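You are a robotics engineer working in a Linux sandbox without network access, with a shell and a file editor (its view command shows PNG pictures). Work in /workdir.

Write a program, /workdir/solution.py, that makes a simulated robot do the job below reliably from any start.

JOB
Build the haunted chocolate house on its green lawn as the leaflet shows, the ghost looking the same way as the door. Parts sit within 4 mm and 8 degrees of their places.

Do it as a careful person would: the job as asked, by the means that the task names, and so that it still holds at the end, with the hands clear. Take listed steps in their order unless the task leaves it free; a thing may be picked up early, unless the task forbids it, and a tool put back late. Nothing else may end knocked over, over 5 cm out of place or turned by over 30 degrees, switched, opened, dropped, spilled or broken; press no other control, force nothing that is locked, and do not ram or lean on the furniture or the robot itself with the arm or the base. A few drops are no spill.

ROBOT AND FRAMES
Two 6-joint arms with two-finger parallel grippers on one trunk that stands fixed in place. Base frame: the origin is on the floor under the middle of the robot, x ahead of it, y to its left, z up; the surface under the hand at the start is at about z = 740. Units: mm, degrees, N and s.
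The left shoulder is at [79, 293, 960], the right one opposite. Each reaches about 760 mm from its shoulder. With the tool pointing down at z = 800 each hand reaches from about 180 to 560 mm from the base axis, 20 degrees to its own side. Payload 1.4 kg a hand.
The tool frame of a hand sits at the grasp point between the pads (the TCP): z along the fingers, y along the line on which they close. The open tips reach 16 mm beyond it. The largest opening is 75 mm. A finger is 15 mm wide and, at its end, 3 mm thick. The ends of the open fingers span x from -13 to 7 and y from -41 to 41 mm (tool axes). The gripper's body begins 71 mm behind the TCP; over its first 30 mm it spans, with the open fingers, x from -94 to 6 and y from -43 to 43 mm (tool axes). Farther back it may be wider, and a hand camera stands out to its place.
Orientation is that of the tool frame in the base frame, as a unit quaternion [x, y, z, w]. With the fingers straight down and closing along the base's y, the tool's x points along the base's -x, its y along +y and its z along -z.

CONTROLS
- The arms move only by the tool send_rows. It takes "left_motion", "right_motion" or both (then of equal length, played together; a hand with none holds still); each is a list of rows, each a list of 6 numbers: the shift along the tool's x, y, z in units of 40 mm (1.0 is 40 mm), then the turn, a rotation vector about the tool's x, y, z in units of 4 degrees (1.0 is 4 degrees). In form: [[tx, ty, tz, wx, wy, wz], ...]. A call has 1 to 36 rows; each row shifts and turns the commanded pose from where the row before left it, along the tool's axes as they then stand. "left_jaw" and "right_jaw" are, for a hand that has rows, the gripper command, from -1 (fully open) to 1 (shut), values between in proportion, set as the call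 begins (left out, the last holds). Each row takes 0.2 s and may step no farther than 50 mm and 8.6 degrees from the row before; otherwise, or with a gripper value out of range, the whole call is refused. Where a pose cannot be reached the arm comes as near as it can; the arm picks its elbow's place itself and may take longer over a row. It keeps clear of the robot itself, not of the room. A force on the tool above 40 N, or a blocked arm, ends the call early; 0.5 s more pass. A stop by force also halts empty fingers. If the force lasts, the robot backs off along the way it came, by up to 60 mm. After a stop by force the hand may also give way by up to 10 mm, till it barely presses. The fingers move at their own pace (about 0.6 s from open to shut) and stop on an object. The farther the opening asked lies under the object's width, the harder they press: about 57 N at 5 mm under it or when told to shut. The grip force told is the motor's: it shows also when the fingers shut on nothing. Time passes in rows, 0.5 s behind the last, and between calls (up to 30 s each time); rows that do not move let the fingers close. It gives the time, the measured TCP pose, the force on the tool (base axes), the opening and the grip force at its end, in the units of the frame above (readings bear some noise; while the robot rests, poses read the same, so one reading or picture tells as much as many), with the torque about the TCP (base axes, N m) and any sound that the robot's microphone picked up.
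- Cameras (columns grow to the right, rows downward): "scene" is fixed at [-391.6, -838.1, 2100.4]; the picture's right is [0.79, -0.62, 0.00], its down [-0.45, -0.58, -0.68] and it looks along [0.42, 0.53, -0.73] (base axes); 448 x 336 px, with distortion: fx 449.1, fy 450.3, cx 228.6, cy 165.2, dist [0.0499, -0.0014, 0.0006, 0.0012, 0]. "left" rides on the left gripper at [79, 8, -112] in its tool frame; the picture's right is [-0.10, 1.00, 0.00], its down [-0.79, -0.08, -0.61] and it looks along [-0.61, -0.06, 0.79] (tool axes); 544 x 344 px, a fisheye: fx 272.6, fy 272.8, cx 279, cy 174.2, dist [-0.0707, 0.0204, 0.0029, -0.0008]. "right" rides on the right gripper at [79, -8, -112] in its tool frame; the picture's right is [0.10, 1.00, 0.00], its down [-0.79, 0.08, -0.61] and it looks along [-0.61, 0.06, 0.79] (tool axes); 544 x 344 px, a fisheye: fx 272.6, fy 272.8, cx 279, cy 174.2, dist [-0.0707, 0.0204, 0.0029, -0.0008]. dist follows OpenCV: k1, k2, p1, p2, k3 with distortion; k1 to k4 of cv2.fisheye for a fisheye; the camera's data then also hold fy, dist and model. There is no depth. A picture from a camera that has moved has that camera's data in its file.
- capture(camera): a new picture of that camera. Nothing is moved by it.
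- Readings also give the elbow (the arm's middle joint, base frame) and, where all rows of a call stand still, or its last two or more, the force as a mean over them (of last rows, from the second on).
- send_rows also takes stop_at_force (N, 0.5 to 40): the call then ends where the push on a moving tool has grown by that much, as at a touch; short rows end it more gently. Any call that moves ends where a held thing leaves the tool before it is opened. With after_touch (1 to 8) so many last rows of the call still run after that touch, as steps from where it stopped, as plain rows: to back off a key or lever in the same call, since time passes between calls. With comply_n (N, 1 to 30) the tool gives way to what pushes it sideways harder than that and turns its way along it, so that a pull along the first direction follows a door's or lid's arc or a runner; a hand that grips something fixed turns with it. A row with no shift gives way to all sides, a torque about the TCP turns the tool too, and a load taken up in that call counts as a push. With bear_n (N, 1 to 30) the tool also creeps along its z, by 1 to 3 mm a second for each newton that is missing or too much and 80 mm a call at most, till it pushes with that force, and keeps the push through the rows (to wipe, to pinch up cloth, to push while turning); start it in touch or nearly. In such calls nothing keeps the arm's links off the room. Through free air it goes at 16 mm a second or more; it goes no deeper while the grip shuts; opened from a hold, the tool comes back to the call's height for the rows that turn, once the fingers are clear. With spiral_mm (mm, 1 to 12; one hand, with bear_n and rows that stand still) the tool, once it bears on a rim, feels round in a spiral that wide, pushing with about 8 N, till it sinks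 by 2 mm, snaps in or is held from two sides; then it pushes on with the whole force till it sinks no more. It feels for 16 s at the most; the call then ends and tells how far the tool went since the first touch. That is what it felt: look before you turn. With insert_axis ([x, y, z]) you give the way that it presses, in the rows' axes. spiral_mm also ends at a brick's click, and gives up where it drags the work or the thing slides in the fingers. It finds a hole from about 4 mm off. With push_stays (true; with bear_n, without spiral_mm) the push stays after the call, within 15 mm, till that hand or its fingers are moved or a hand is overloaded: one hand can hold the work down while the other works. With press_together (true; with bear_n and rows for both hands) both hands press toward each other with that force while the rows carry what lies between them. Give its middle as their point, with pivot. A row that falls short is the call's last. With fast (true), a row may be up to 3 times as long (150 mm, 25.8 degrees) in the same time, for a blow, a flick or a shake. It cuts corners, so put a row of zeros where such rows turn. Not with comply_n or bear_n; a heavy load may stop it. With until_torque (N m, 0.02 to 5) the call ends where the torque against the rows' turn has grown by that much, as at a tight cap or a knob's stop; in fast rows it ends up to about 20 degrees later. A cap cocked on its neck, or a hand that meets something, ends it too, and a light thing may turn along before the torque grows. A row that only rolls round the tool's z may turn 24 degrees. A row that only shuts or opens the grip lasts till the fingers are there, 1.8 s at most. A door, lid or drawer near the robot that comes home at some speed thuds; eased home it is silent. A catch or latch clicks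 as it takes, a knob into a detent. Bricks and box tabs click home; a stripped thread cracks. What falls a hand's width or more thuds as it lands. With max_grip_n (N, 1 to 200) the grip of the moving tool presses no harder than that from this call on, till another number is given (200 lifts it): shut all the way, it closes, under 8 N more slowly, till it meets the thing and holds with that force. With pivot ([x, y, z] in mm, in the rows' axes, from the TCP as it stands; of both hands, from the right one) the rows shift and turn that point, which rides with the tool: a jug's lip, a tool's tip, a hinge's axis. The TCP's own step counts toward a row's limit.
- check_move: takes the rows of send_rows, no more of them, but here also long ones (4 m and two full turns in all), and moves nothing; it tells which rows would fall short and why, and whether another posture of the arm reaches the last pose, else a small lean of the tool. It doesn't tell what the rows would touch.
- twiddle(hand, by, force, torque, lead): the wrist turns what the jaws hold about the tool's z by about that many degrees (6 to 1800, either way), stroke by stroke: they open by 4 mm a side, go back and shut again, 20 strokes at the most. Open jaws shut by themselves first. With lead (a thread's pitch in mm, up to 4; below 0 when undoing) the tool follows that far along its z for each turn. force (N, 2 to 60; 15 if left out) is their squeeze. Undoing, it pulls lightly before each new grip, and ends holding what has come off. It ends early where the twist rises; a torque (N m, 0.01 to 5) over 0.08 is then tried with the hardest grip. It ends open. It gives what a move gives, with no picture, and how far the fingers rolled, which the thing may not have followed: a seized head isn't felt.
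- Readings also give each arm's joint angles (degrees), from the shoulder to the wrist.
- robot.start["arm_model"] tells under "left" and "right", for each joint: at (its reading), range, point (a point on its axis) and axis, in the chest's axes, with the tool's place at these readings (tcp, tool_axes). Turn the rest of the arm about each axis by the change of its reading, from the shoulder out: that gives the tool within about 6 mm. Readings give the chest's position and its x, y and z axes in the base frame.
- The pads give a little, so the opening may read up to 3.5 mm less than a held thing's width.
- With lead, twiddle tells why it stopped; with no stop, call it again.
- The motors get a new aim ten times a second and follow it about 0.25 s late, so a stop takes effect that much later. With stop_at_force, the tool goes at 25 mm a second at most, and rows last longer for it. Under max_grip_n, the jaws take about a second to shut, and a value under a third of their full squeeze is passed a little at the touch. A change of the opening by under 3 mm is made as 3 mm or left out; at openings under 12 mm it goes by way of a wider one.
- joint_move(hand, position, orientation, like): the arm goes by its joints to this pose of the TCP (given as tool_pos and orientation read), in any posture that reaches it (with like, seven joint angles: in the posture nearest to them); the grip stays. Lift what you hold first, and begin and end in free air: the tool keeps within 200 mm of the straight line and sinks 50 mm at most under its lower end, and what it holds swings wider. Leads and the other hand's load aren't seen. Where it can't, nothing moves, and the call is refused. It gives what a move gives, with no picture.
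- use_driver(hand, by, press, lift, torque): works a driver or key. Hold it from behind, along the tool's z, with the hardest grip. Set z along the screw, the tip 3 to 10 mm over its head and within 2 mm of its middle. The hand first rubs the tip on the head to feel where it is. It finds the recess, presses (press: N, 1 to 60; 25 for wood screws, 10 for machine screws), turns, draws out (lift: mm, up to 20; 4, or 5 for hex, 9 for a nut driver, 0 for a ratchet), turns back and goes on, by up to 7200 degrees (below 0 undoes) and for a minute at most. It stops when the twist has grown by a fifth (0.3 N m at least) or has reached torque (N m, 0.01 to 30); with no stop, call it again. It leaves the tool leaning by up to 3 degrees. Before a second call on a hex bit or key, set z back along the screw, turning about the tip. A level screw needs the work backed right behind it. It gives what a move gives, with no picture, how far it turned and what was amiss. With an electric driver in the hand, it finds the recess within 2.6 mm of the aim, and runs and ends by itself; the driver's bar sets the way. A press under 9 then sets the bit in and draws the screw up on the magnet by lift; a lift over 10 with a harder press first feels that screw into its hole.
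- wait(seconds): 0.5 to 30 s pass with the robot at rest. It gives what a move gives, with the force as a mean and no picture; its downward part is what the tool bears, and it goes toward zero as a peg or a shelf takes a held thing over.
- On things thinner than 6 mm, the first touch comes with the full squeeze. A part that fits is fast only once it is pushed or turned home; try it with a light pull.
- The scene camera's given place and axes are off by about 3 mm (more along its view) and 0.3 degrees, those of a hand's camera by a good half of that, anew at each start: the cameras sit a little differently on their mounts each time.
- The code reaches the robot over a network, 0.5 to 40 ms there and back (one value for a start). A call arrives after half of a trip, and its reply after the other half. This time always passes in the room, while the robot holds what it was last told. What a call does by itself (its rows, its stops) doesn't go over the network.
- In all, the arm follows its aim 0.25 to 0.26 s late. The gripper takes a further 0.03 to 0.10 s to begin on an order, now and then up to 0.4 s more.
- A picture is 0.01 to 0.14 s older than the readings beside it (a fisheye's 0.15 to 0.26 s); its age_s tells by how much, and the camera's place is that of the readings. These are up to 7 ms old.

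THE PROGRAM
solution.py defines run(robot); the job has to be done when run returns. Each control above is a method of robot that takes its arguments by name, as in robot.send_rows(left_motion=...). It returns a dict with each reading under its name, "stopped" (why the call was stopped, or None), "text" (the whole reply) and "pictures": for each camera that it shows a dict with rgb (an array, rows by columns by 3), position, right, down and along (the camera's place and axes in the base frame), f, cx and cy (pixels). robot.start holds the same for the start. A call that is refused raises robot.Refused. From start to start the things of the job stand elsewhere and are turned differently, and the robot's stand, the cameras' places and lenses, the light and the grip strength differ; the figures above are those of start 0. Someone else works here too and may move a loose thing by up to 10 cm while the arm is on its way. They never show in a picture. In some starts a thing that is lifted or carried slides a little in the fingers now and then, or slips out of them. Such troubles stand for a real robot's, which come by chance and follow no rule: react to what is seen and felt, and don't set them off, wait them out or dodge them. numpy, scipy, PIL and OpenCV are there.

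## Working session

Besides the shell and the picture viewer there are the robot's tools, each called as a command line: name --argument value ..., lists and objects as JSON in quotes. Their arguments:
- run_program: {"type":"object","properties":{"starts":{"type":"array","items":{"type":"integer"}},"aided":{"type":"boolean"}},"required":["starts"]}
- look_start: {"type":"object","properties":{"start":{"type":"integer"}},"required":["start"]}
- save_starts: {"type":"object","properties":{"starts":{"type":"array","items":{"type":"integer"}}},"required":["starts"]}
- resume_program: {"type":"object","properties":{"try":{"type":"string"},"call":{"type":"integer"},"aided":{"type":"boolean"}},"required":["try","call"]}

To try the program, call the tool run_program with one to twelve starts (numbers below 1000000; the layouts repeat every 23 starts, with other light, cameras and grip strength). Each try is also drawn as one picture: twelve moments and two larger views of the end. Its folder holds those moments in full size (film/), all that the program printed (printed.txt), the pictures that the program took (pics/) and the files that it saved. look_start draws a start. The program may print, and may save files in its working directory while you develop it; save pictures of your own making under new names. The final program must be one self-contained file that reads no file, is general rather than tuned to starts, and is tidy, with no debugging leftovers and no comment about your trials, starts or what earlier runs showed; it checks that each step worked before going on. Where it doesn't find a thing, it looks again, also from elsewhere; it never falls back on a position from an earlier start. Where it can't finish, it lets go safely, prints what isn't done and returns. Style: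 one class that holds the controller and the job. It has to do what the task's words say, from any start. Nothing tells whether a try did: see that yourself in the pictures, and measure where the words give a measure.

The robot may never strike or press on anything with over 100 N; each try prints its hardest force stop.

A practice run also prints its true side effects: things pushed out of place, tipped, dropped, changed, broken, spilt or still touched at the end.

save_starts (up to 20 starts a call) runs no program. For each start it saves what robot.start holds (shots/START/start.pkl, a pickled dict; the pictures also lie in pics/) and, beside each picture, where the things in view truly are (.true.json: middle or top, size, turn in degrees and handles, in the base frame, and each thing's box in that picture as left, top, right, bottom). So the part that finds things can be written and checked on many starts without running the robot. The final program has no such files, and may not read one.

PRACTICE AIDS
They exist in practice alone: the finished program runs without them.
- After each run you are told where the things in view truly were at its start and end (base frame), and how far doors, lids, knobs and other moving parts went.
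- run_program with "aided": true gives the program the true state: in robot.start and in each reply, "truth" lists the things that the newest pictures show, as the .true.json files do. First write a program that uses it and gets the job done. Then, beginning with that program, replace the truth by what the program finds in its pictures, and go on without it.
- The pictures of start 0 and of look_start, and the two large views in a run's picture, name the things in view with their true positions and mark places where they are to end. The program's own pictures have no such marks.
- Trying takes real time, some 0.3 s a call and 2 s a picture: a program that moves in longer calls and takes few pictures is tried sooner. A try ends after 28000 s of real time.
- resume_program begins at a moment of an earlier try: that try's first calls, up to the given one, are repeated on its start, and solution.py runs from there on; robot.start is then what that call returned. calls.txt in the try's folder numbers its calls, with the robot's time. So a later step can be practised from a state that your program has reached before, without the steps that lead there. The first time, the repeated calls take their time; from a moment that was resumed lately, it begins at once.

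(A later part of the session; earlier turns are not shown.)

```bash
cd /workdir && export OMP_NUM_THREADS=1 OPENBLAS_NUM_THREADS=1 && cat > a.py <<'EOF'
from why import *
class C(B):
    def advance(s,th,base,spot):
        try: super().advance(th,base,spot)
        except RuntimeError as e:
            goal=(s.place(base)@s.seats(th,spot))[0]
            gc=s.grasp_costs(th,goal)
            for g,c in zip(th.grasps,gc):
                if np.isfinite(c):
                    print(g.point,'head %.0f lean %.0f'%(np.degrees(np.arctan2(-g.pose[0,1],g.pose[1,1])),np.degrees(np.arcsin(g.pose[2,0]))),'%.1f'%c,end=' | ')
                    for arm in s.arms.values():
                        jr=[joint_room(s.joints_for(arm,shift(z=z)@goal@g.pose)) for z in (0,28)]
                        print(arm.hand[0],np.array(jr),end=' ')
                        if min(jr)>0: print(np.array(s.opening(arm,th,goal,g)),bool(s.berth(arm,th,goal,g)),'take',np.array([joint_room(s.joints_for(arm,s.place(th)@turn(Z,a)@g.pose)) for a in (0,180)]),end=' ')
                    print()
            raise SystemExit
st=int(sys.argv[1]);r=Fake(st);b=C(r);b.T=truth(st);b.o=[];b.build();print('ok',b.o)
EOF
python3 a.py 5; python3 a.py 14
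```

```text
(0, 0, 47) head -0 lean -56 7.0 | l [32.6 32.6] [32.  0.] False take [-99.   39.1] r [43.6 44.3] [32.  0.] False take [-99. -99.] 
(0, 0, 47) head -0 lean -48 5.6 | l [41. 41.] [32.  0.] False take [-31.1  46.7] r [49.6 50.8] [32.  0.] False take [-99. -99.] 
(0, 0, 47) head -0 lean -40 5.0 | l [45.4 45.4] [32.  0.] False take [-25.9  54.3] r [56.6 58.2] [32.  0.] False take [-99. -99.] 
(0, 0, 47) head 180 lean 32 4.5 | l [22.4 22.4] [32.  0.] False take [-13.3   1.6] r [-23.5 -23.5] 
(0, 0, 47) head 180 lean 40 5.0 | l [25.2 25.2] [32.  0.] False take [-99.    2.1] r [-24.5 -24.5] 
(0, 0, 47) head 180 lean 48 5.6 | l [28. 28.] [32.  0.] False take [-99.    1.6] r [-26.7 -26.7] 
(0, 0, 47) head 180 lean 56 7.1 | l [30.9 30.9] [32.  0.] False take [-99.   -0.4] r [-30.2 -30.2] 
(0, 0, 33) head 90 lean -56 4.2 | l [-51.1 -51.1] r [35.7 35.7] [54.   6.4] True take [-99. -99.] 
(0, 0, 33) head 90 lean -48 3.6 | l [-48.5 -48.5] r [43.7 43.7] [54.   6.2] True take [-99. -99.] 
(0, 0, 33) head 90 lean -40 3.4 | l [-45.9 -45.9] r [51.7 51.7] [40.   5.2] True take [-99. -99.] 
(0, 0, 33) head -90 lean 40 3.7 | l [-99. -99.] r [10.8 10.8] [54.   4.7] True take [-99. -99.] 
(0, 0, 33) head -90 lean 48 3.9 | l [-99. -99.] r [11.1 11.1] [54.   5.4] True take [-99. -99.] 
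(0, 0, 47) head -0 lean -56 7.0 | l [-56.3 -56.3] r [-99. -99.] 
(0, 0, 47) head -0 lean -48 5.6 | l [-54.9 -54.9] r [-99. -99.] 
(0, 0, 47) head -0 lean -40 5.0 | l [-53.4 -53.4] r [-99. -99.] 
(0, 0, 47) head 180 lean 32 4.5 | l [-3.6 -7.6] r [-99. -99.] 
(0, 0, 47) head 180 lean 40 5.0 | l [-23.  -26.3] r [-99. -99.] 
(0, 0, 47) head 180 lean 48 5.6 | l [-99. -99.] r [-99. -99.] 
(0, 0, 47) head 180 lean 56 7.1 | l [-99. -99.] r [-99. -99.] 
(0, 0, 33) head 90 lean -56 4.2 | l [17.9 17.9] [54.  0.] False take [ 17.7 -55.2] r [-99. -99.] 
(0, 0, 33) head 90 lean -48 3.6 | l [24.4 24.4] [54.  0.] False take [ 23.6 -53.5] r [-99. -99.] 
(0, 0, 33) head 90 lean -40 3.4 | l [29.6 29.6] [54.  0.] False take [ 30.6 -51.8] r [-99. -99.] 
(0, 0, 33) head -90 lean 40 3.7 | l [41.3 41.3] [54.   1.7] True take [-41.4 -26.6] r [-99. -99.] 
(0, 0, 33) head -90 lean 48 3.9 | l [41.4 41.4] [54.  0.] False take [-42.7 -99. ] r [-99. -99.] 
```

```bash
cd /workdir && export OMP_NUM_THREADS=1 OPENBLAS_NUM_THREADS=1 && cat > /tmp/e.py <<'EOF'
from ed import F
p1=F('p1')
p1.sub("    balls.append((88, 0, -124, 28, 0))\n","    balls += [(*corner, 11, 0) for corner in box((80, 96), (-13, 13), (-132, -116))]\n")
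p1.sub("HAND = hand_balls()\n","HAND = hand_balls()\nHAND_BACK = HAND[HAND[:, 3] > 0]\n")
p2=F('p2')
p2.sub("((0, 0, 33), EDGES, 30, 24, 0.2)]","\n                  ((0, 0, 36), EDGES, 30, 24, 0.2)]")
p2.sub("0.7), \n","0.7),\n")
p3=F('p3')
p3.sub('''        return Record(gap=gap, empty=empty[1], loaded=loaded[1], cost=3 / room + 8 / joint_margin + empty[0] + loaded[0])''',
'''        sight = np.linspace((tool @ arm.mount)[:3, 3], tool[:3, 3] - [0, 0, 0 if dragged else 15], 40)[:-4]
        hidden = distances(others, sight).min() < 0
        return Record(gap=gap, empty=empty[1], loaded=loaded[1],
                      cost=3 / room + 8 / joint_margin + empty[0] + loaded[0] + 2 * hidden)''')
p3.sub("def strain(self, thing, poses, costs=0.0):","def strain(self, thing, poses, costs=0.0, obstacles=()):")
p3.cut("        strain = np.full((len(poses), 2, len(grasps)), HOPELESS)","        headings = 1",'''        strain = np.full((len(poses), 2, len(grasps)), HOPELESS)
        tools = np.array(poses)[:, None] @ grasps[useful]
        free = (distances(obstacles, apply(tools, HAND_BACK[:, :3])) - HAND_BACK[:, 3]).min(-1) > 12 if obstacles else 1
        for k, arm in enumerate(self.arms.values()):
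            strain[:, k, useful] = 10 / (free * joint_room(self.joints_for(arm, tools)) - 4).clip(10 / HOPELESS)
''')
p3.sub('''                placing = self.strain(thing, lawns @ between(self.lawn.pose, goal), self.grasp_costs(thing, goal))''',
'''                placing = self.strain(thing, lawns @ between(self.lawn.pose, goal), self.grasp_costs(thing, goal),
                                      self.obstacles(thing, self.lawn) if thing.kind == 'tombstone' else ())''')
p4=F('p4')
p4.cut("                if thing.parent is not self.block:\n                    return self.hand_on","            self.take(plan)\n            arm = plan.arm",'''                if thing.parent is self.block and (self.draw_block_near() or self.shift_lawn()):
                    return
                return self.hand_on(thing, goals)
''')
EOF
python3 /tmp/e.py; ./ptall.sh 5 14 21 19 0 1 2 4 6 7 8 9
```

```text
 1 5 sim 364 s, 167 calls, 99 pics, cpu 8 DRAG lawn[-200.  -40.   20.] roof:r-48/24 c5.4 tomb:l+16/24 c4.4 tomb:l+0/24 c4.4 pump:l+0/24 c5.7 takes 12
 1 14 sim 413 s, 197 calls, 114 pics, cpu 15 DRAG lawn[-160.   40.   60.] DRAG block[-80.   0.   0.] DRAG block[80.  0.  0.] roof:r-24/24 c3.8 tomb:l+16/24 c4.3 tomb:l+0/24 c4.4 pump:l-40/24 c5.5 takes 15
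 1 21 sim 435 s, 198 calls, 114 pics, cpu 12 DRAG lawn[-200.  -80.  -20.] DRAG block[-100.    0.   10.] DRAG block[ 80.   0. -10.] roof:r-40/24 c4.7 tomb:l+16/24 c4.3 tomb:l+0/24 c3.1 tomb:r-16/16 c6.0 pump:r-40/24 c5.6 takes 15
 1 19 sim 336 s, 158 calls, 95 pics, cpu 6 roof:r-32/24 c4.5 tomb:l-40/24 c6.0 tomb:l-24/24 c4.6 takes 11
 1 0 sim 336 s, 158 calls, 95 pics, cpu 7 roof:l-56/24 c6.0 tomb:l-40/24 c5.7 tomb:l+8/24 c3.9 pump:r-40/16 c5.9 takes 11
 1 1 sim 415 s, 195 calls, 111 pics, cpu 11 DRAG lawn[-160.  -40. -100.] DRAG block[-140.    0.    0.] DRAG block[80.  0.  0.] DRAG block[60.  0. -0.] roof:r-32/24 c4.4 tomb:l-40/24 c6.3 tomb:l+8/24 c3.9 pump:r+0/24 c6.1 ghos:r+24/24 c6.0 takes 15
 1 2 sim 351 s, 173 calls, 103 pics, cpu 8 DRAG block[-60.   0.   0.] DRAG block[60.  0.  0.] roof:l-48/24 c6.3 tomb:l+16/24 c4.0 tomb:l+0/24 c4.3 takes 13
 1 4 sim 373 s, 166 calls, 99 pics, cpu 9 DRAG lawn[-40.   0.  60.] roof:r-16/24 c3.7 tomb:l+16/24 c3.9 tomb:l+0/24 c4.4 pump:l+0/24 c5.8 ghos:l+32/6 c8.2 takes 12
 1 6 sim 360 s, 167 calls, 99 pics, cpu 8 DRAG lawn[-160.   40. -100.] roof:r-48/24 c5.6 tomb:l+16/24 c4.0 tomb:l+8/24 c4.1 pump:l+0/24 c5.8 takes 12
 1 7 sim 363 s, 166 calls, 99 pics, cpu 9 DRAG lawn[-160.  -40.    0.] roof:l-48/24 c5.2 tomb:l+16/24 c4.3 tomb:l+8/24 c4.1 pump:l-56/24 c7.1 takes 12
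 1 8 sim 400 s, 187 calls, 107 pics, cpu 10 DRAG lawn[-80.   0. -60.] DRAG block[-80. -20.   0.] DRAG block[80. 20.  0.] roof:l-32/24 c3.9 tomb:l+32/24 c6.1 tomb:l+8/24 c3.9 pump:r+16/24 c5.3 takes 14
 1 9 sim 349 s, 160 calls, 95 pics, cpu 8 roof:r-40/24 c5.1 tomb:l+32/24 c6.4 tomb:l+8/24 c4.0 takes 11
```

```bash
cd /workdir && ./build.sh dev && python3 -c "import ast;ast.parse(open('solution.py').read())"
```

```text
(no output)
```

run_program --starts '[0,1,2,3,4,5,6,7,8,9,10,11]' --aided true

```text
start 0: the program ran to its end; ended at 686 s after 540 calls; force stops 0; side effects: none; picture: runs/019_start0/film.png
truly, at the start (base frame, mm): chocolate lawn middle [433.0, 119.0, 748.0], turned -121.0 degrees; moon gable middle [501.0, 379.0, 807.0], turned -111.0 degrees; door gable middle [456.0, 396.0, 807.0], turned -111.0 degrees; purple roof middle [495.0, -170.0, 786.0], turned -90.0 degrees; side wall middle [411.0, 413.0, 780.0], turned -111.0 degrees; side wall middle [367.0, 430.0, 780.0], turned -111.0 degrees; round tower middle [276.0, -230.0, 799.0], turned 180.0 degrees; purple spire middle [487.0, -298.0, 772.0], turned 147.0 degrees; tombstone middle [332.0, 474.0, 770.0], turned -111.0 degrees; tombstone middle [312.0, 421.0, 770.0], turned -111.0 degrees; chocolate ghost middle [315.0, -90.0, 769.0], turned -75.0 degrees; chocolate pumpkin middle [599.0, -119.0, 763.0], turned -41.0 degrees; slotted block middle [411.0, 413.0, 749.0], turned -111.0 degrees
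truly, at the end (base frame, mm): chocolate lawn middle [433.0, 118.0, 748.0], turned -121.0 degrees; door gable middle [430.0, 150.0, 805.0], turned -121.0 degrees; purple roof middle [465.0, 129.0, 852.0], turned -121.0 degrees; side wall middle [439.0, 85.0, 778.0], turned 149.0 degrees; round tower middle [420.0, 33.0, 805.0], turned -74.0 degrees; purple spire middle [420.0, 34.0, 887.0], turned 176.0 degrees; tombstone middle [409.0, 195.0, 768.0], turned -122.0 degrees; tombstone middle [430.0, 231.0, 768.0], turned -121.0 degrees; chocolate ghost middle [315.0, -90.0, 769.0], turned -75.0 degrees; chocolate pumpkin middle [599.0, -119.0, 763.0], turned -41.0 degrees; slotted block middle [411.0, 413.0, 749.0], turned -111.0 degrees
real 1382 s, cpu 89 s, sim 686 s, left 2

start 1: the program ran to its end; ended at 678 s after 495 calls; force stops 0; side effects: none; picture: runs/019_start1/film.png
truly, at the start (base frame, mm): chocolate lawn middle [509.0, 31.0, 748.0], turned -24.0 degrees; moon gable middle [655.0, 283.0, 807.0], turned -95.0 degrees; door gable middle [607.0, 287.0, 807.0], turned -95.0 degrees; purple roof middle [641.0, -258.0, 786.0], turned -81.0 degrees; side wall middle [560.0, 291.0, 780.0], turned -95.0 degrees; side wall middle [512.0, 295.0, 780.0], turned -95.0 degrees; round tower middle [438.0, -219.0, 799.0], turned 85.0 degrees; purple spire middle [476.0, -368.0, 772.0], turned 88.0 degrees; tombstone middle [466.0, 327.0, 770.0], turned -95.0 degrees; tombstone middle [462.0, 271.0, 770.0], turned -95.0 degrees; chocolate ghost middle [618.0, -398.0, 769.0], turned -123.0 degrees; chocolate pumpkin middle [373.0, -308.0, 763.0], turned -140.0 degrees; slotted block middle [560.0, 291.0, 749.0], turned -95.0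 degrees
truly, at the end (base frame, mm): chocolate lawn middle [349.0, 31.0, 748.0], turned -141.0 degrees; moon gable middle [408.0, -3.0, 805.0], turned 39.0 degrees; door gable middle [356.0, 60.0, 805.0], turned -141.0 degrees; purple roof middle [381.0, 29.0, 852.0], turned 39.0 degrees; side wall middle [342.0, -4.0, 778.0], turned -51.0 degrees; side wall middle [422.0, 61.0, 778.0], turned 129.0 degrees; round tower middle [306.0, -45.0, 805.0], turned 107.0 degrees; purple spire middle [307.0, -45.0, 887.0], turned 140.0 degrees; tombstone middle [353.0, 110.0, 768.0], turned 39.0 degrees; tombstone middle [386.0, 137.0, 768.0], turned -141.0 degrees; chocolate ghost middle [250.0, 12.0, 775.0], turned -142.0 degrees; chocolate pumpkin middle [292.0, 56.0, 769.0], turned 33.0 degrees
real 1306 s, cpu 90 s, sim 678 s, left 0

start 2: the program ran to its end; ended at 718 s after 623 calls; force stops 1, the hardest at 40 N; side effects: hh ghost is still touched; picture: runs/019_start2/film.png
truly, at the start (base frame, mm): chocolate lawn middle [461.0, 221.0, 748.0], turned -1.0 degrees; moon gable middle [529.0, 514.0, 807.0], turned -62.0 degrees; door gable middle [486.0, 491.0, 807.0], turned -62.0 degrees; purple roof middle [448.0, -196.0, 786.0], turned -85.0 degrees; side wall middle [444.0, 469.0, 780.0], turned -62.0 degrees; side wall middle [401.0, 447.0, 780.0], turned -62.0 degrees; round tower middle [544.0, 9.0, 799.0], turned -52.0 degrees; purple spire middle [284.0, -206.0, 772.0], turned 41.0 degrees; tombstone middle [346.0, 449.0, 770.0], turned -62.0 degrees; tombstone middle [372.0, 400.0, 770.0], turned -62.0 degrees; chocolate ghost middle [323.0, -12.0, 769.0], turned 73.0 degrees; chocolate pumpkin middle [256.0, 294.0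, 763.0], turned -29.0 degrees; slotted block middle [444.0, 469.0, 749.0], turned -62.0 degrees; leaflet middle [783.0, 161.0, 873.0], turned -91.0 degrees
truly, at the end (base frame, mm): chocolate lawn middle [461.0, 221.0, 748.0], turned -1.0 degrees; door gable middle [436.0, 203.0, 805.0], turned -1.0 degrees; purple roof middle [437.0, 244.0, 852.0], turned -1.0 degrees; round tower middle [542.0, 251.0, 805.0], turned -80.0 degrees; purple spire middle [542.0, 252.0, 887.0], turned 102.0 degrees; tombstone middle [407.0, 162.0, 768.0], turned 179.0 degrees; tombstone middle [365.0, 163.0, 768.0], turned 179.0 degrees; chocolate ghost middle [472.0, 213.0, 938.0], turned -59.0 degrees; chocolate pumpkin middle [489.0, 164.0, 769.0], turned -133.0 degrees; slotted block middle [444.0, 469.0, 749.0], turned -62.0 degrees; leaflet middle [783.0, 161.0, 873.0], turned -91.0 degrees
real 1472 s, cpu 107 s, sim 718 s, left 1

start 3: the program ran to its end; ended at 559 s after 315 calls; force stops 0; side effects: hh roof is still touched; picture: runs/019_start3/film.png
truly, at the start (base frame, mm): chocolate lawn middle [436.0, 110.0, 748.0], turned -103.0 degrees; moon gable middle [566.0, 374.0, 807.0], turned -97.0 degrees; door gable middle [519.0, 380.0, 807.0], turned -97.0 degrees; purple roof middle [646.0, -33.0, 786.0], turned -87.0 degrees; side wall middle [471.0, 386.0, 780.0], turned -97.0 degrees; side wall middle [424.0, 393.0, 780.0], turned -97.0 degrees; round tower middle [351.0, -203.0, 799.0], turned -11.0 degrees; purple spire middle [638.0, 110.0, 772.0], turned 101.0 degrees; tombstone middle [380.0, 427.0, 770.0], turned -97.0 degrees; tombstone middle [372.0, 371.0, 770.0], turned -97.0 degrees; chocolate ghost middle [450.0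, -334.0, 769.0], turned 75.0 degrees; chocolate pumpkin middle [543.0, -275.0, 763.0], turned -124.0 degrees; slotted block middle [471.0, 386.0, 749.0], turned -97.0 degrees
truly, at the end (base frame, mm): chocolate lawn middle [436.0, 110.0, 748.0], turned -103.0 degrees; moon gable middle [503.0, 119.0, 805.0], turned 77.0 degrees; door gable middle [423.0, 137.0, 811.0], turned -103.0 degrees; purple roof middle [143.0, 392.0, 967.0], turned -34.0 degrees; side wall middle [452.0, 79.0, 778.0], turned 167.0 degrees; side wall middle [475.0, 179.0, 778.0], turned 167.0 degrees; round tower middle [351.0, -203.0, 799.0], turned -11.0 degrees; purple spire middle [638.0, 110.0, 772.0], turned 101.0 degrees; tombstone middle [380.0, 427.0, 770.0], turned -97.0 degrees; tombstone middle [372.0, 371.0, 770.0], turned -97.0 degrees; chocolate ghost middle [450.0, -334.0, 769.0], turned 75.0 degrees; chocolate pumpkin middle [543.0, -275.0, 763.0], turned -124.0 degrees; slotted block middle [471.0, 386.0, 749.0], turned -97.0 degrees
real 1139 s, cpu 67 s, sim 559 s, left 7

start 4: the program ran to its end; ended at 774 s after 616 calls; force stops 0; side effects: none; picture: runs/019_start4/film.png
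truly, at the start (base frame, mm): chocolate lawn middle [413.0, 122.0, 748.0], turned 87.0 degrees; moon gable middle [502.0, 416.0, 807.0], turned -78.0 degrees; door gable middle [455.0, 406.0, 807.0], turned -78.0 degrees; purple roof middle [446.0, -252.0, 786.0], turned -98.0 degrees; side wall middle [408.0, 395.0, 780.0], turned -78.0 degrees; side wall middle [361.0, 385.0, 780.0], turned -78.0 degrees; round tower middle [374.0, -127.0, 799.0], turned 63.0 degrees; purple spire middle [259.0, 11.0, 772.0], turned 29.0 degrees; tombstone middle [308.0, 402.0, 770.0], turned -78.0 degrees; tombstone middle [320.0, 347.0, 770.0], turned -78.0 degrees; chocolate ghost middle [211.0, 226.0, 769.0], turned -9.0 degrees; chocolate pumpkin middle [287.0, -85.0, 763.0], turned 117.0 degrees; slotted block middle [408.0, 395.0, 749.0], turned -78.0 degrees
truly, at the end (base frame, mm): chocolate lawn middle [366.0, 109.0, 748.0], turned 142.0 degrees; moon gable middle [346.0, 44.0, 805.0], turned -38.0 degrees; door gable middle [397.0, 109.0, 805.0], turned 142.0 degrees; purple roof middle [374.0, 79.0, 852.0], turned 142.0 degrees; side wall middle [332.0, 108.0, 778.0], turned -128.0 degrees; side wall middle [413.0, 45.0, 778.0], turned -128.0 degrees; round tower middle [284.0, 133.0, 805.0], turned 98.0 degrees; purple spire middle [285.0, 133.0, 887.0], turned 2.0 degrees; tombstone middle [308.0, 402.0, 770.0], turned -78.0 degrees; tombstone middle [320.0, 347.0, 770.0], turned -78.0 degrees; chocolate ghost middle [211.0, 226.0, 769.0], turned -9.0 degrees; chocolate pumpkin middle [287.0, -85.0, 763.0], turned 117.0 degrees; slotted block middle [408.0, 395.0, 749.0], turned -78.0 degrees
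real 1514 s, cpu 116 s, sim 774 s, left 5

start 5: the program ran to its end; ended at 304 s after 211 calls; force stops 0; side effects: hh ground broken; picture: runs/019_start5/film.png
truly, at the start (base frame, mm): chocolate lawn middle [551.0, 160.0, 748.0], turned 1.0 degrees; moon gable middle [668.0, 366.0, 807.0], turned -123.0 degrees; door gable middle [628.0, 392.0, 807.0], turned -123.0 degrees; purple roof middle [581.0, -30.0, 786.0], turned -5.0 degrees; side wall middle [587.0, 418.0, 780.0], turned -123.0 degrees; side wall middle [547.0, 444.0, 780.0], turned -123.0 degrees; round tower middle [361.0, -51.0, 799.0], turned -122.0 degrees; purple spire middle [358.0, -157.0, 772.0], turned -109.0 degrees; tombstone middle [522.0, 494.0, 770.0], turned -123.0 degrees; tombstone middle [492.0, 447.0, 770.0], turned -123.0 degrees; chocolate ghost middle [511.0, -162.0, 769.0], turned 69.0 degrees; chocolate pumpkin middle [409.0, 333.0, 763.0], turned -140.0 degrees
truly, at the end (base frame, mm): chocolate lawn middle [355.0, 97.0, 748.0], turned 159.0 degrees; moon gable middle [668.0, 366.0, 807.0], turned -123.0 degrees; door gable middle [628.0, 392.0, 807.0], turned -123.0 degrees; purple roof middle [581.0, -30.0, 786.0], turned -5.0 degrees; side wall middle [347.0, 85.0, 788.0], turned 69.0 degrees; side wall middle [418.0, 48.0, 783.0], turned 69.0 degrees; round tower middle [361.0, -51.0, 799.0], turned -122.0 degrees; purple spire middle [358.0, -157.0, 772.0], turned -109.0 degrees; tombstone middle [522.0, 494.0, 770.0], turned -123.0 degrees; tombstone middle [492.0, 447.0, 770.0], turned -123.0 degrees; chocolate ghost middle [511.0, -162.0, 769.0], turned 69.0 degrees; chocolate pumpkin middle [409.0, 333.0, 763.0], turned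 -140.0 degrees
real 656 s, cpu 45 s, sim 304 s, left 11

start 6: the program ran to its end; ended at 738 s after 378 calls; force stops 0; side effects: hh back is still touched; picture: runs/019_start6/film.png
truly, at the start (base frame, mm): chocolate lawn middle [504.0, 167.0, 748.0], turned -112.0 degrees; moon gable middle [544.0, 418.0, 807.0], turned -116.0 degrees; door gable middle [501.0, 439.0, 807.0], turned -116.0 degrees; purple roof middle [612.0, -106.0, 786.0], turned -10.0 degrees; side wall middle [458.0, 460.0, 780.0], turned -116.0 degrees; side wall middle [415.0, 481.0, 780.0], turned -116.0 degrees; round tower middle [383.0, -208.0, 799.0], turned -131.0 degrees; purple spire middle [297.0, -2.0, 772.0], turned -16.0 degrees; tombstone middle [384.0, 527.0, 770.0], turned -116.0 degrees; tombstone middle [359.0, 476.0, 770.0], turned -116.0 degrees; chocolate ghost middle [412.0, -41.0, 769.0], turned -87.0 degrees; chocolate pumpkin middle [299.0, -108.0, 763.0], turned 160.0 degrees; slotted block middle [458.0, 460.0, 749.0], turned -116.0 degrees
truly, at the end (base frame, mm): chocolate lawn middle [371.0, 165.0, 748.0], turned 175.0 degrees; moon gable middle [156.0, 428.0, 965.0], turned -122.0 degrees; door gable middle [395.0, 182.0, 811.0], turned 174.0 degrees; purple roof middle [612.0, -106.0, 786.0], turned -10.0 degrees; side wall middle [341.0, 145.0, 778.0], turned 85.0 degrees; side wall middle [506.0, 98.0, 754.0], turned 96.0 degrees; round tower middle [383.0, -208.0, 799.0], turned -131.0 degrees; purple spire middle [297.0, -2.0, 772.0], turned -16.0 degrees; tombstone middle [384.0, 527.0, 770.0], turned -116.0 degrees; tombstone middle [360.0, 476.0, 770.0], turned -116.0 degrees; chocolate ghost middle [412.0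, -41.0, 769.0], turned -87.0 degrees; chocolate pumpkin middle [299.0, -108.0, 763.0], turned 160.0 degrees; slotted block middle [458.0, 459.0, 749.0], turned -116.0 degrees
real 1482 s, cpu 115 s, sim 738 s, left 8

start 7: the program ran to its end; ended at 818 s after 899 calls; force stops 0; side effects: hh side is still touched; picture: runs/019_start7/film.png
truly, at the start (base frame, mm): chocolate lawn middle [524.0, 207.0, 748.0], turned 176.0 degrees; moon gable middle [569.0, 411.0, 807.0], turned -95.0 degrees; door gable middle [521.0, 415.0, 807.0], turned -95.0 degrees; purple roof middle [619.0, -49.0, 786.0], turned -109.0 degrees; side wall middle [473.0, 420.0, 780.0], turned -95.0 degrees; side wall middle [425.0, 424.0, 780.0], turned -95.0 degrees; round tower middle [480.0, -112.0, 799.0], turned -126.0 degrees; purple spire middle [566.0, -317.0, 772.0], turned -154.0 degrees; tombstone middle [380.0, 457.0, 770.0], turned -95.0 degrees; tombstone middle [375.0, 401.0, 770.0], turned -95.0 degrees; chocolate ghost middle [432.0, 12.0, 769.0], turned -113.0 degrees; chocolate pumpkin middle [423.0, -295.0, 763.0], turned 93.0 degrees; slotted block middle [473.0, 420.0, 749.0], turned -95.0 degrees
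truly, at the end (base frame, mm): chocolate lawn middle [383.0, 169.0, 749.0], turned 179.0 degrees; moon gable middle [569.0, 411.0, 807.0], turned -95.0 degrees; door gable middle [521.0, 415.0, 807.0], turned -95.0 degrees; purple roof middle [619.0, -49.0, 786.0], turned -109.0 degrees; side wall middle [473.0, 420.0, 780.0], turned -95.0 degrees; side wall middle [152.0, 411.0, 979.0], turned -128.0 degrees; round tower middle [480.0, -112.0, 799.0], turned -126.0 degrees; purple spire middle [566.0, -317.0, 772.0], turned -154.0 degrees; tombstone middle [380.0, 457.0, 770.0], turned -95.0 degrees; tombstone middle [375.0, 401.0, 770.0], turned -95.0 degrees; chocolate ghost middle [432.0, 12.0, 769.0], turned -113.0 degrees; chocolate pumpkin middle [423.0, -295.0, 763.0], turned 93.0 degrees; slotted block middle [473.0, 420.0, 749.0], turned -95.0 degrees
real 1912 s, cpu 136 s, sim 818 s, left 11

start 8: the program ran to its end; ended at 538 s after 343 calls; force stops 0; side effects: hh roof is still touched; picture: runs/019_start8/film.png
truly, at the start (base frame, mm): chocolate lawn middle [497.0, 182.0, 748.0], turned -26.0 degrees; moon gable middle [572.0, 495.0, 807.0], turned -74.0 degrees; door gable middle [526.0, 482.0, 807.0], turned -74.0 degrees; purple roof middle [489.0, -72.0, 786.0], turned 81.0 degrees; side wall middle [479.0, 469.0, 780.0], turned -74.0 degrees; side wall middle [433.0, 456.0, 780.0], turned -74.0 degrees; round tower middle [624.0, -36.0, 799.0], turned -171.0 degrees; purple spire middle [351.0, -70.0, 772.0], turned 177.0 degrees; tombstone middle [379.0, 470.0, 770.0], turned -74.0 degrees; tombstone middle [394.0, 416.0, 770.0], turned -74.0 degrees; chocolate ghost middle [346.0, -230.0, 769.0], turned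 119.0 degrees; chocolate pumpkin middle [506.0, -198.0, 763.0], turned 51.0 degrees; slotted block middle [479.0, 469.0, 749.0], turned -74.0 degrees
truly, at the end (base frame, mm): chocolate lawn middle [497.0, 182.0, 748.0], turned -26.0 degrees; moon gable middle [503.0, 249.0, 805.0], turned 154.0 degrees; door gable middle [469.0, 175.0, 811.0], turned -26.0 degrees; purple roof middle [135.0, 417.0, 978.0], turned 145.0 degrees; side wall middle [531.0, 190.0, 778.0], turned -116.0 degrees; side wall middle [439.0, 235.0, 778.0], turned -116.0 degrees; round tower middle [624.0, -36.0, 799.0], turned -171.0 degrees; purple spire middle [351.0, -70.0, 772.0], turned 177.0 degrees; tombstone middle [377.0, 473.0, 770.0], turned -76.0 degrees; tombstone middle [391.0, 418.0, 770.0], turned -76.0 degrees; chocolate ghost middle [346.0, -230.0, 769.0], turned 119.0 degrees; chocolate pumpkin middle [506.0, -198.0, 763.0], turned 51.0 degrees; slotted block middle [477.0, 469.0, 749.0], turned -76.0 degrees
real 1110 s, cpu 63 s, sim 538 s, left 7

start 9: the program ran to its end; ended at 292 s after 201 calls; force stops 0; side effects: none; picture: runs/019_start9/film.png
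truly, at the start (base frame, mm): chocolate lawn middle [418.0, 98.0, 748.0], turned -93.0 degrees; moon gable middle [536.0, 359.0, 807.0], turned -83.0 degrees; door gable middle [488.0, 354.0, 807.0], turned -83.0 degrees; purple roof middle [472.0, -254.0, 786.0], turned 14.0 degrees; side wall middle [440.0, 348.0, 780.0], turned -83.0 degrees; side wall middle [392.0, 343.0, 780.0], turned -83.0 degrees; round tower middle [342.0, -177.0, 799.0], turned -23.0 degrees; purple spire middle [453.0, -91.0, 772.0], turned 166.0 degrees; tombstone middle [342.0, 365.0, 770.0], turned -83.0 degrees; tombstone middle [348.0, 309.0, 770.0], turned -83.0 degrees; chocolate ghost middle [267.0, -49.0, 769.0], turned 135.0 degrees; chocolate pumpkin middle [535.0, -89.0, 763.0], turned 116.0 degrees; slotted block middle [440.0, 348.0, 749.0], turned -83.0 degrees
truly, at the end (base frame, mm): chocolate lawn middle [418.0, 98.0, 748.0], turned -93.0 degrees; moon gable middle [493.0, 114.0, 815.0], turned 88.0 degrees; door gable middle [488.0, 354.0, 807.0], turned -83.0 degrees; purple roof middle [472.0, -254.0, 786.0], turned 14.0 degrees; side wall middle [438.0, 70.0, 778.0], turned -3.0 degrees; side wall middle [444.0, 172.0, 778.0], turned -3.0 degrees; round tower middle [342.0, -177.0, 799.0], turned -23.0 degrees; purple spire middle [453.0, -91.0, 772.0], turned 166.0 degrees; tombstone middle [342.0, 365.0, 770.0], turned -83.0 degrees; tombstone middle [348.0, 309.0, 770.0], turned -83.0 degrees; chocolate ghost middle [267.0, -49.0, 769.0], turned 135.0 degrees; chocolate pumpkin middle [535.0, -89.0, 763.0], turned 116.0 degrees; slotted block middle [440.0, 348.0, 749.0], turned -83.0 degrees
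real 609 s, cpu 44 s, sim 292 s, left 10

start 10: the program ran to its end; ended at 735 s after 512 calls; force stops 0; side effects: none; picture: runs/019_start10/film.png
truly, at the start (base frame, mm): chocolate lawn middle [404.0, 48.0, 748.0], turned -163.0 degrees; moon gable middle [432.0, 382.0, 807.0], turned -64.0 degrees; door gable middle [389.0, 361.0, 807.0], turned -64.0 degrees; purple roof middle [525.0, -323.0, 786.0], turned 49.0 degrees; side wall middle [346.0, 340.0, 780.0], turned -64.0 degrees; side wall middle [303.0, 319.0, 780.0], turned -64.0 degrees; round tower middle [302.0, -203.0, 799.0], turned 64.0 degrees; purple spire middle [252.0, -362.0, 772.0], turned -151.0 degrees; tombstone middle [247.0, 323.0, 770.0], turned -64.0 degrees; tombstone middle [272.0, 273.0, 770.0], turned -64.0 degrees; chocolate ghost middle [398.0, -160.0, 769.0], turned 141.0 degrees; chocolate pumpkin middle [342.0, -373.0, 763.0], turned 132.0 degrees; slotted block middle [346.0, 340.0, 749.0], turned -64.0 degrees
truly, at the end (base frame, mm): chocolate lawn middle [326.0, 46.0, 748.0], turned 176.0 degrees; moon gable middle [347.0, -18.0, 805.0], turned -4.0 degrees; door gable middle [353.0, 63.0, 805.0], turned 176.0 degrees; purple roof middle [350.0, 22.0, 852.0], turned 176.0 degrees; side wall middle [299.0, 26.0, 778.0], turned -94.0 degrees; round tower middle [245.0, 19.0, 805.0], turned 133.0 degrees; purple spire middle [244.0, 20.0, 887.0], turned -172.0 degrees; tombstone middle [385.0, 102.0, 768.0], turned -4.0 degrees; tombstone middle [426.0, 100.0, 768.0], turned -4.0 degrees; chocolate ghost middle [242.0, 99.0, 775.0], turned 175.0 degrees; chocolate pumpkin middle [302.0, 103.0, 769.0], turned -130.0 degrees; slotted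 block middle [346.0, 340.0, 749.0], turned -64.0 degrees
real 1553 s, cpu 102 s, sim 735 s, left 0

start 11: the program ran to its end; ended at 1291 s after 416 calls; force stops 0; side effects: hh ground on the floor; picture: runs/019_start11/film.png
truly, at the start (base frame, mm): chocolate lawn middle [541.0, 132.0, 748.0], turned 103.0 degrees; moon gable middle [659.0, 384.0, 807.0], turned -105.0 degrees; door gable middle [612.0, 396.0, 807.0], turned -105.0 degrees; purple roof middle [607.0, -231.0, 786.0], turned -100.0 degrees; side wall middle [566.0, 409.0, 780.0], turned -105.0 degrees; side wall middle [520.0, 422.0, 780.0], turned -105.0 degrees; round tower middle [500.0, -407.0, 799.0], turned 11.0 degrees; purple spire middle [472.0, -150.0, 772.0], turned 139.0 degrees; tombstone middle [481.0, 461.0, 770.0], turned -105.0 degrees; tombstone middle [466.0, 407.0, 770.0], turned -105.0 degrees; chocolate ghost middle [407.0, -258.0, 769.0], turned -157.0 degrees; chocolate pumpkin middle [398.0, -74.0, 763.0], turned -116.0 degrees; slotted block middle [566.0, 409.0, 749.0], turned -105.0 degrees
truly, at the end (base frame, mm): chocolate lawn middle [158.0, 206.0, 44.0], turned -35.0 degrees; moon gable middle [659.0, 384.0, 807.0], turned -105.0 degrees; door gable middle [612.0, 396.0, 807.0], turned -105.0 degrees; purple roof middle [607.0, -231.0, 786.0], turned -100.0 degrees; side wall middle [566.0, 409.0, 780.0], turned -105.0 degrees; side wall middle [520.0, 422.0, 780.0], turned -105.0 degrees; round tower middle [500.0, -407.0, 799.0], turned 11.0 degrees; purple spire middle [472.0, -150.0, 772.0], turned 139.0 degrees; tombstone middle [481.0, 461.0, 770.0], turned -105.0 degrees; tombstone middle [466.0, 407.0, 770.0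], turned -105.0 degrees; chocolate ghost middle [407.0, -258.0, 769.0], turned -157.0 degrees; chocolate pumpkin middle [398.0, -74.0, 763.0], turned -116.0 degrees
real 2183 s, cpu 410 s, sim 1291 s, left 11
```

```bash
cd /workdir; cat > ev.sh <<'EOF'
#!/bin/bash
# events only
for r in "$@"; do echo "== $r"; grep -v -E '  play |  look |in hand|to seat|\] seek|   truth|\] camera|INSERT|SET DOWN' runs/$r/log.txt | sed -E 's/ +/ /g; s/\[ /[/g; s/ w [0-9.]+ gap [0-9.]+//; s/\.[0-9]\]/]/' | uniq -c | sed -E 's/^ +1 //' | cut -c1-120; done
EOF
chmod +x ev.sh; ./ev.sh 019_start5 019_start11 019_start7
```

```text
== 019_start5
[18 31] DRAG lawn [546. 153.1 -0.3] -> [346. 153.1 179.7] 20
[18 31] TAKE lawn left lean -32 [78.8 -12.2 26.1] cost 4.5
[32 62] DRAGGED True [395.1 130.9 740. 0. 0. 68.6] False
[32 62] DRAG lawn [395.1 130.9 68.6] -> [355.1 90.9 168.6] 11
[32 62] TAKE lawn left lean 0 [90.3 -72. 25.2] cost 3.9
[48 93] DRAGGED True [350.2 96.6 739.6 -0.2 -0.2 157.5] False
[48 93] TAKE side wall left lean -16 [0. 0. 54.] cost 3.4
[100 159] PLACED side wall [-0.4 -0.2 0.7 -0.4 -1.6 0.2] True
[100 159] TAKE side wall left lean -24 [0. 0. 54.] cost 4.0
the side wall did not go in
[181 250] TAKE side wall left lean -8 [0. 0. 54.] cost 3.3
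a pose is out of reach
[184 255] TAKE side wall left lean -8 [0. 0. 54.] cost 3.3
a pose is out of reach
[187 260] TAKE side wall left lean -8 [0. 0. 54.] cost 3.3
a pose is out of reach
[190 265] TAKE side wall left lean -8 [0. 0. 54.] cost 3.3
a pose is out of reach
[193 270] TAKE side wall left lean -8 [0. 0. 54.] cost 3.3
a pose is out of reach
[196 275] TAKE side wall left lean -8 [0. 0. 54.] cost 3.3
a pose is out of reach
[199 280] TAKE side wall left lean -8 [0. 0. 54.] cost 3.3
a pose is out of reach
[202 285] TAKE side wall left lean -16 [0. 0. 54.] cost 3.4
a pose is out of reach
[205 289] TAKE side wall left lean -16 [0. 0. 54.] cost 3.4
a pose is out of reach
Not done: side wall, side wall, moon gable, door gable, roof, tower, spire, tombstone, tombstone, pumpkin, ghost
== 019_start11
[18 30] DRAG lawn [539. 128.8 102.8] -> [339. 48.8 -157.2] 11
[18 30] TAKE lawn left lean -40 [-47.8 -39.5 25.3] cost 6.7
[40 71] DRAGGED True [335.9 53.6 740. -0. -0. -157.5] True
[45 81] DRAG lawn [242.4 -323.1 -70.5] -> [242.4 -83.1 -170.5] 13
[45 81] TAKE lawn right lean 8 [46. 31.2 26. ] cost 14.5
the lawn is not where it was
     10 the lawn is not to be seen
Not done: side wall, side wall, moon gable, door gable, roof, tower, spire, tombstone, tombstone, pumpkin, ghost
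== 019_start7
[18 30] DRAG lawn [508.8 206. 175.7] -> [348.8 166. 175.7] 9
[18 30] TAKE lawn left lean 0 [112. -50.3 25.2] cost 3.8
[35 60] DRAGGED True [366.6 165.6 739.6 0.1 0.3 177.7] False
[35 60] TAKE side wall left lean 0 [0. 0. 54.] cost 3.1
     11 the side wall did not go in
Not done: side wall, side wall, moon gable, door gable, roof, tower, spire, tombstone, tombstone, pumpkin, ghost
```

View /workdir/runs/019_start11/film.png

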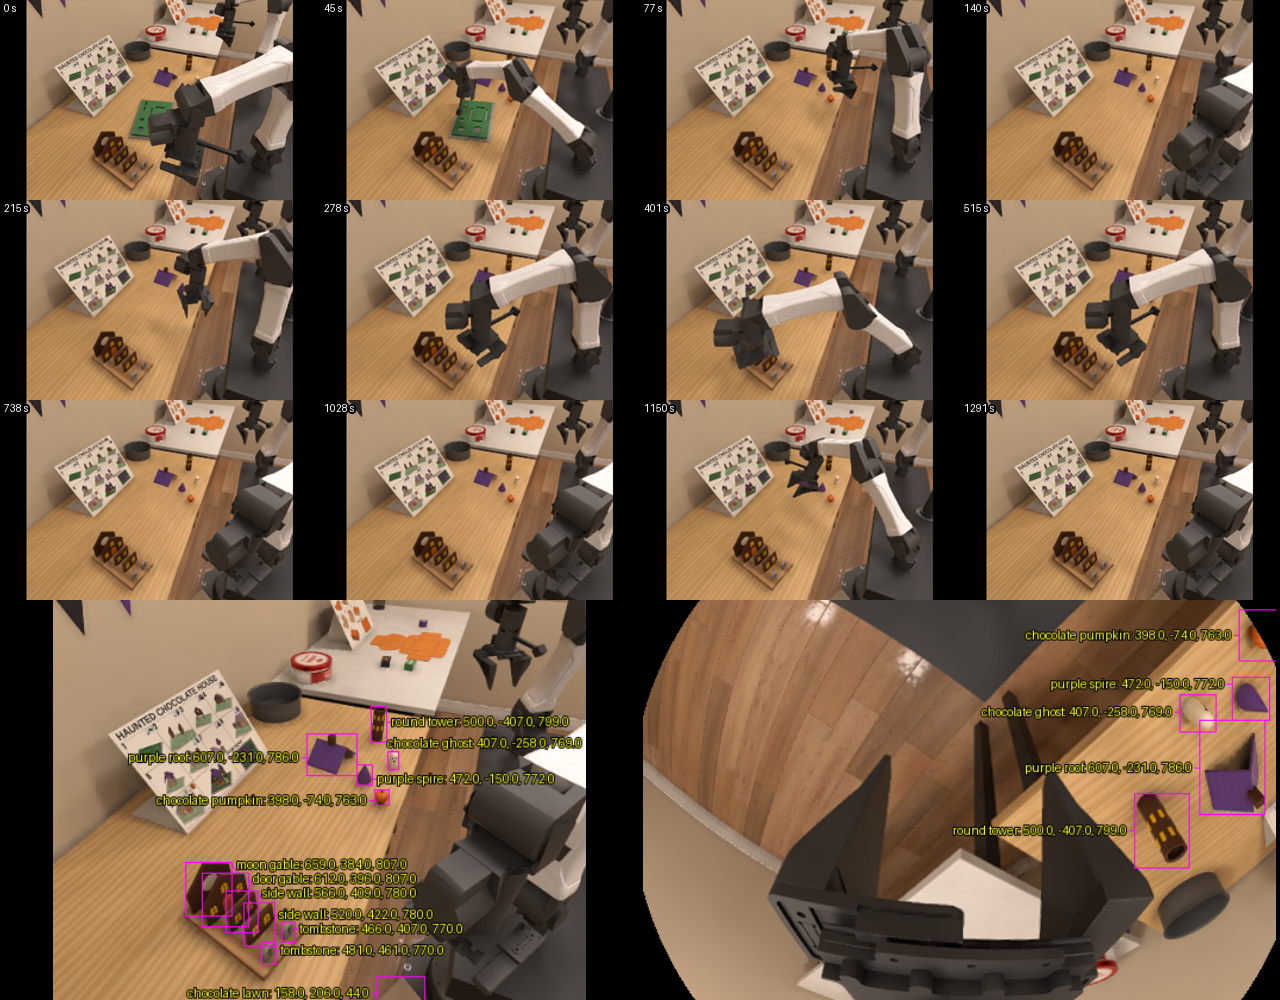

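```bash
cd /workdir && sed -n '/DRAG lawn/,/^\[46 /p' runs/019_start11/log.txt | cut -c1-170; echo;  sed -n '/DRAG lawn/,/^\[36 /p' runs/019_start7/log.txt | cut -c1-170
```

```text
[18 30.2] DRAG lawn [539.  128.8 102.8] -> [ 339.    48.8 -157.2] 11
[18 30.2] TAKE lawn left lean -40 [-47.8 -39.5  25.3] w 32 gap 37.0 cost 6.7
[19 44.9]   play l 15 gap 37.1 lag [-0.2 -0.1  0.9] [ 0.1  0.2 -0. ] F [-1.8, 0.9, -0.3] 
[20 44.9]   look l lawn:91/286 roof:97/60 spir:93/30 ghos:82/17 pump:68/31 2.7s
[21 47.1]   play l 7 gap 37.1 lag [-0.5 -0.3  0.8] [-0.2  0.2  0.2] F [-0.1, 0.1, 0.2] 
[22 47.1]   look l lawn:96/392 roof:97/59 spir:62/21 ghos:60/15 pump:67/30 2.4s
[23 48.4]   play l 2 gap 37.1 lag [-0.3  0.1 -0.6] [ 0.2 -0.2  0.1] F [-0.8, 0.1, 1.0] 
[24 48.4]   look l lawn:98/391 roof:98/61 spir:71/21 ghos:59/17 pump:70/30 2.0s
[25 49.6]   play l 2 gap 37.1 lag [-0.3 -0.5 -0.9] [-0.1  0.2 -0.1] F [0.4, -0.4, 0.7] 
[26 49.6]   look l lawn:98/394 roof:98/58 spir:77/22 ghos:31/16 pump:63/30 2.7s
[27 50.9]   play l 2 gap 37.1 lag [ 0.5  0.1 -0.6] [-0.1 -0.1 -0.2] F [-2.0, 0.2, 0.0] 
[28 50.9]   look l lawn:97/393 roof:98/59 spir:75/20 ghos:61/18 pump:68/31 2.9s
[29 52.2]   play l 2 gap 37.1 lag [0.4 0.2 0.7] [-0.1 -0.1 -0.2] F [-2.0, -0.2, 0.4] 
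[30 52.2]   look l lawn:97/396 roof:98/58 spir:76/25 ghos:67/15 pump:70/30 2.3s
[31 54.1]   play l 5 gap 37.1 lag [-0.3  0.   1.4] [ 0.1 -0.   0.1] F [-0.4, -0.5, 0.9] 
[32 54.1]   look l lawn:91/367 roof:98/57 spir:68/19 ghos:43/14 pump:68/31 2.1s
[33 55.3]   play l 1 gap 29.6 lag [0.9 0.  1.7] [-0.   0.   0.3] F [-0.8, 0.1, 0.6] 
[35 66.4]   play l 50 gap 29.0 lag [-1.3  4.   0.1] [-0.4  0.2  0.6] F [-0.2, 2.6, -2.7] 
[36 67.1]   play l 1 gap 29.0 lag [0.1 1.3 0.4] [ 0.2 -0.  -0.3] F [1.0, -2.0, -2.6] 
[37 68.0]   play l 1 gap 35.7 lag [-0.8  0.8  1.4] [0.1 0.2 0.1] F [0.3, -0.4, 0.4] 
[38 70.6]   play l 10 gap 35.7 lag [-1.2 -0.2  0.3] [0.4 0.4 0.2] F [0.7, -0.6, -0.8] ['heard: thud']
[39 71.3]   play l 1 gap 35.7 lag [-0.9  0.   0.3] [0.4 0.3 0.2] F [0.3, -0.1, -0.6] 
[40 71.3]   look l !lawn:0/285 tomb:100/7 tomb:89/9 side:100/22 side:91/22 door:80/40 moon:67/3 roof:95/55 spir:93/14 pump:67/24 3.1s
[40 71.3] DRAGGED True [ 335.9   53.6  740.    -0.    -0.  -157.5] True
[41 74.3]   play l 10 gap 35.7 lag [ 0.6 -0.9  0.6] [ 0.2 -0.   0. ] F [-0.7, 0.7, -1.3] 
[42 76.8]   play l 10 gap 74.8 lag [1.  1.7 1.2] [-0.  -0.2  0.3] F [-0.4, 0.7, 0.3] 
[43 76.8]   look l !lawn:0/285 roof:96/74 spir:100/28 ghos:69/26 pump:81/31 2.4s
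[43 76.8] seek lawn 0.29 False 2.3s
[44 81.5]   play l 8 gap 74.8 lag [0.7 0.8 0.3] [-0.  -0.3  0. ] F [0.4, 0.1, -0.5] 
[45 81.5]   look l !lawn:7/339 roof:100/29 spir:93/29 pump:97/35 1.8s
[45 81.5] seek lawn 0.52 [ 242.4 -323.1  740.     0.     0.   -70.5] 3.6s
[45 81.5] DRAG lawn [ 242.4 -323.1  -70.5] -> [ 242.4  -83.1 -170.5] 13
[45 81.5] TAKE lawn right lean 8 [46.  31.2 26. ] w 31 gap 36.0 cost 14.5
[46 94.6]   play l 15 gap 74.8 lag [-0.7 -0.  -0.2] [-0.4 -0.3 -0. ] F [0.1, 0.7, 0.6] 

[18 30.7] DRAG lawn [508.8 206.  175.7] -> [348.8 166.  175.7] 9
[18 30.7] TAKE lawn left lean 0 [112.  -50.3  25.2] w 26 gap 40.0 cost 3.8
[19 42.6]   play l 15 gap 40.0 lag [ 0.2 -0.6  0.8] [ 0.  -0.4 -0.1] F [-1.3, 0.2, -0.7] 
[20 42.6]   look l lawn:87/404 roof:96/46 3.0s
[21 44.7]   play l 7 gap 40.0 lag [-0.8 -0.5  0.4] [-0.3 -0.1 -0.2] F [0.0, -0.8, 0.2] 
[22 44.7]   look l lawn:76/478 roof:98/44 2.8s
[23 45.9]   play l 2 gap 40.0 lag [ 0.8  0.  -0.5] [ 0.2 -0.1  0.3] F [-0.8, 0.8, 0.3] 
[24 45.9]   look l lawn:76/472 roof:98/48 1.8s
[25 47.1]   play l 2 gap 40.0 lag [ 1.  -0.1  0.2] [0.2 0.2 0.2] F [-0.7, 0.3, 0.7] 
[26 47.1]   look l lawn:76/475 roof:98/47 2.5s
[27 48.7]   play l 4 gap 40.0 lag [-0.5  0.4  0.1] [-0.1  0.1 -0.1] F [-0.2, -1.0, 0.4] 
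[28 48.7]   look l lawn:83/436 roof:98/44 2.5s
[29 49.9]   play l 1 gap 24.3 lag [ 0.4 -0.3  0.4] [-0.2  0.   0.2] F [-0.4, 0.3, 0.3] 
[30 54.2]   play l 19 gap 22.7 lag [14.1 -3.4  3. ] [-3.2  0.1 -0.2] F [4.9, 0.3, 3.5] 
[31 55.4]   play l 3 gap 22.4 lag [ 2.  -0.2  0.5] [-0.5  0.2 -0.1] F [-0.5, 1.9, 4.7] 
[32 57.1]   play l 1 gap 40.5 lag [2.6 0.5 0.8] [-0.6  0.2 -0.1] F [-0.5, 0.0, 0.0] 
[33 59.9]   play l 11 gap 40.5 lag [ 0.1  1.  -1.2] [-0.2  0.2 -0.2] F [-0.1, 0.7, -0.1] 
[34 60.6]   play l 1 gap 40.5 lag [ 0.2  0.7 -0.8] [-0.1  0.1 -0.2] F [0.1, 0.4, -0.4] 
[35 60.6]   look l lawn:64/383 roof:86/77 towe:80/20 ghos:78/18 2.3s
[35 60.6] DRAGGED True [366.6 165.6 739.6   0.1   0.3 177.7] False
[35 60.6] TAKE side wall left lean 0 [ 0.  0. 54.] w 8 gap 32.0 cost 3.1
[36 68.0]   play l 27 gap 32.4 lag [-0.  -1.3  0.8] [ 0.1 -0.3  0.2] F [-0.8, 0.2, -0.2] 
```

```bash
cd /workdir && export OMP_NUM_THREADS=1 && cat > top.py <<'EOF'
import pickle,sys,cv2,numpy as np
from truth import truth
def top(st,sc=4.0):
    s=pickle.load(open(f'shots/{st}/start.pkl','rb'));p=s['pictures']['scene']
    xs=np.arange(1100,50,-sc);ys=np.arange(900,-800,-sc)
    P=np.stack([*np.meshgrid(xs,ys,indexing='ij'),np.full((len(xs),len(ys)),740.)],-1)
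    R=np.array([p['right'],p['down'],p['along']]);Q=(P-p['position'])@R.T
    K=np.array([[p['f'],0,p['cx']],[0,p['fy'],p['cy']],[0,0,1]])
    uv=cv2.projectPoints(Q.reshape(-1,3),np.zeros(3),np.zeros(3),K,np.array(p['dist']))[0].reshape(len(xs),len(ys),2).astype(np.float32)
    im=cv2.remap(p['rgb'][:,:,::-1].copy(),uv,None,cv2.INTER_CUBIC)
    for x in (200,300,400):
        r=int((1100-x)/sc);im[r,::6]=(255,0,0)
    cv2.putText(im,str(st),(5,20),0,.7,(0,0,255),2)
    return im
ims=[top(int(a)) for a in sys.argv[1:]]
cv2.imwrite('/tmp/m.png',np.vstack([np.hstack(ims[i:i+3]) for i in range(0,len(ims),3)]))
EOF
python3 top.py 0 1 4 5 7 11 13 17 21
```

```text
(no output)
```

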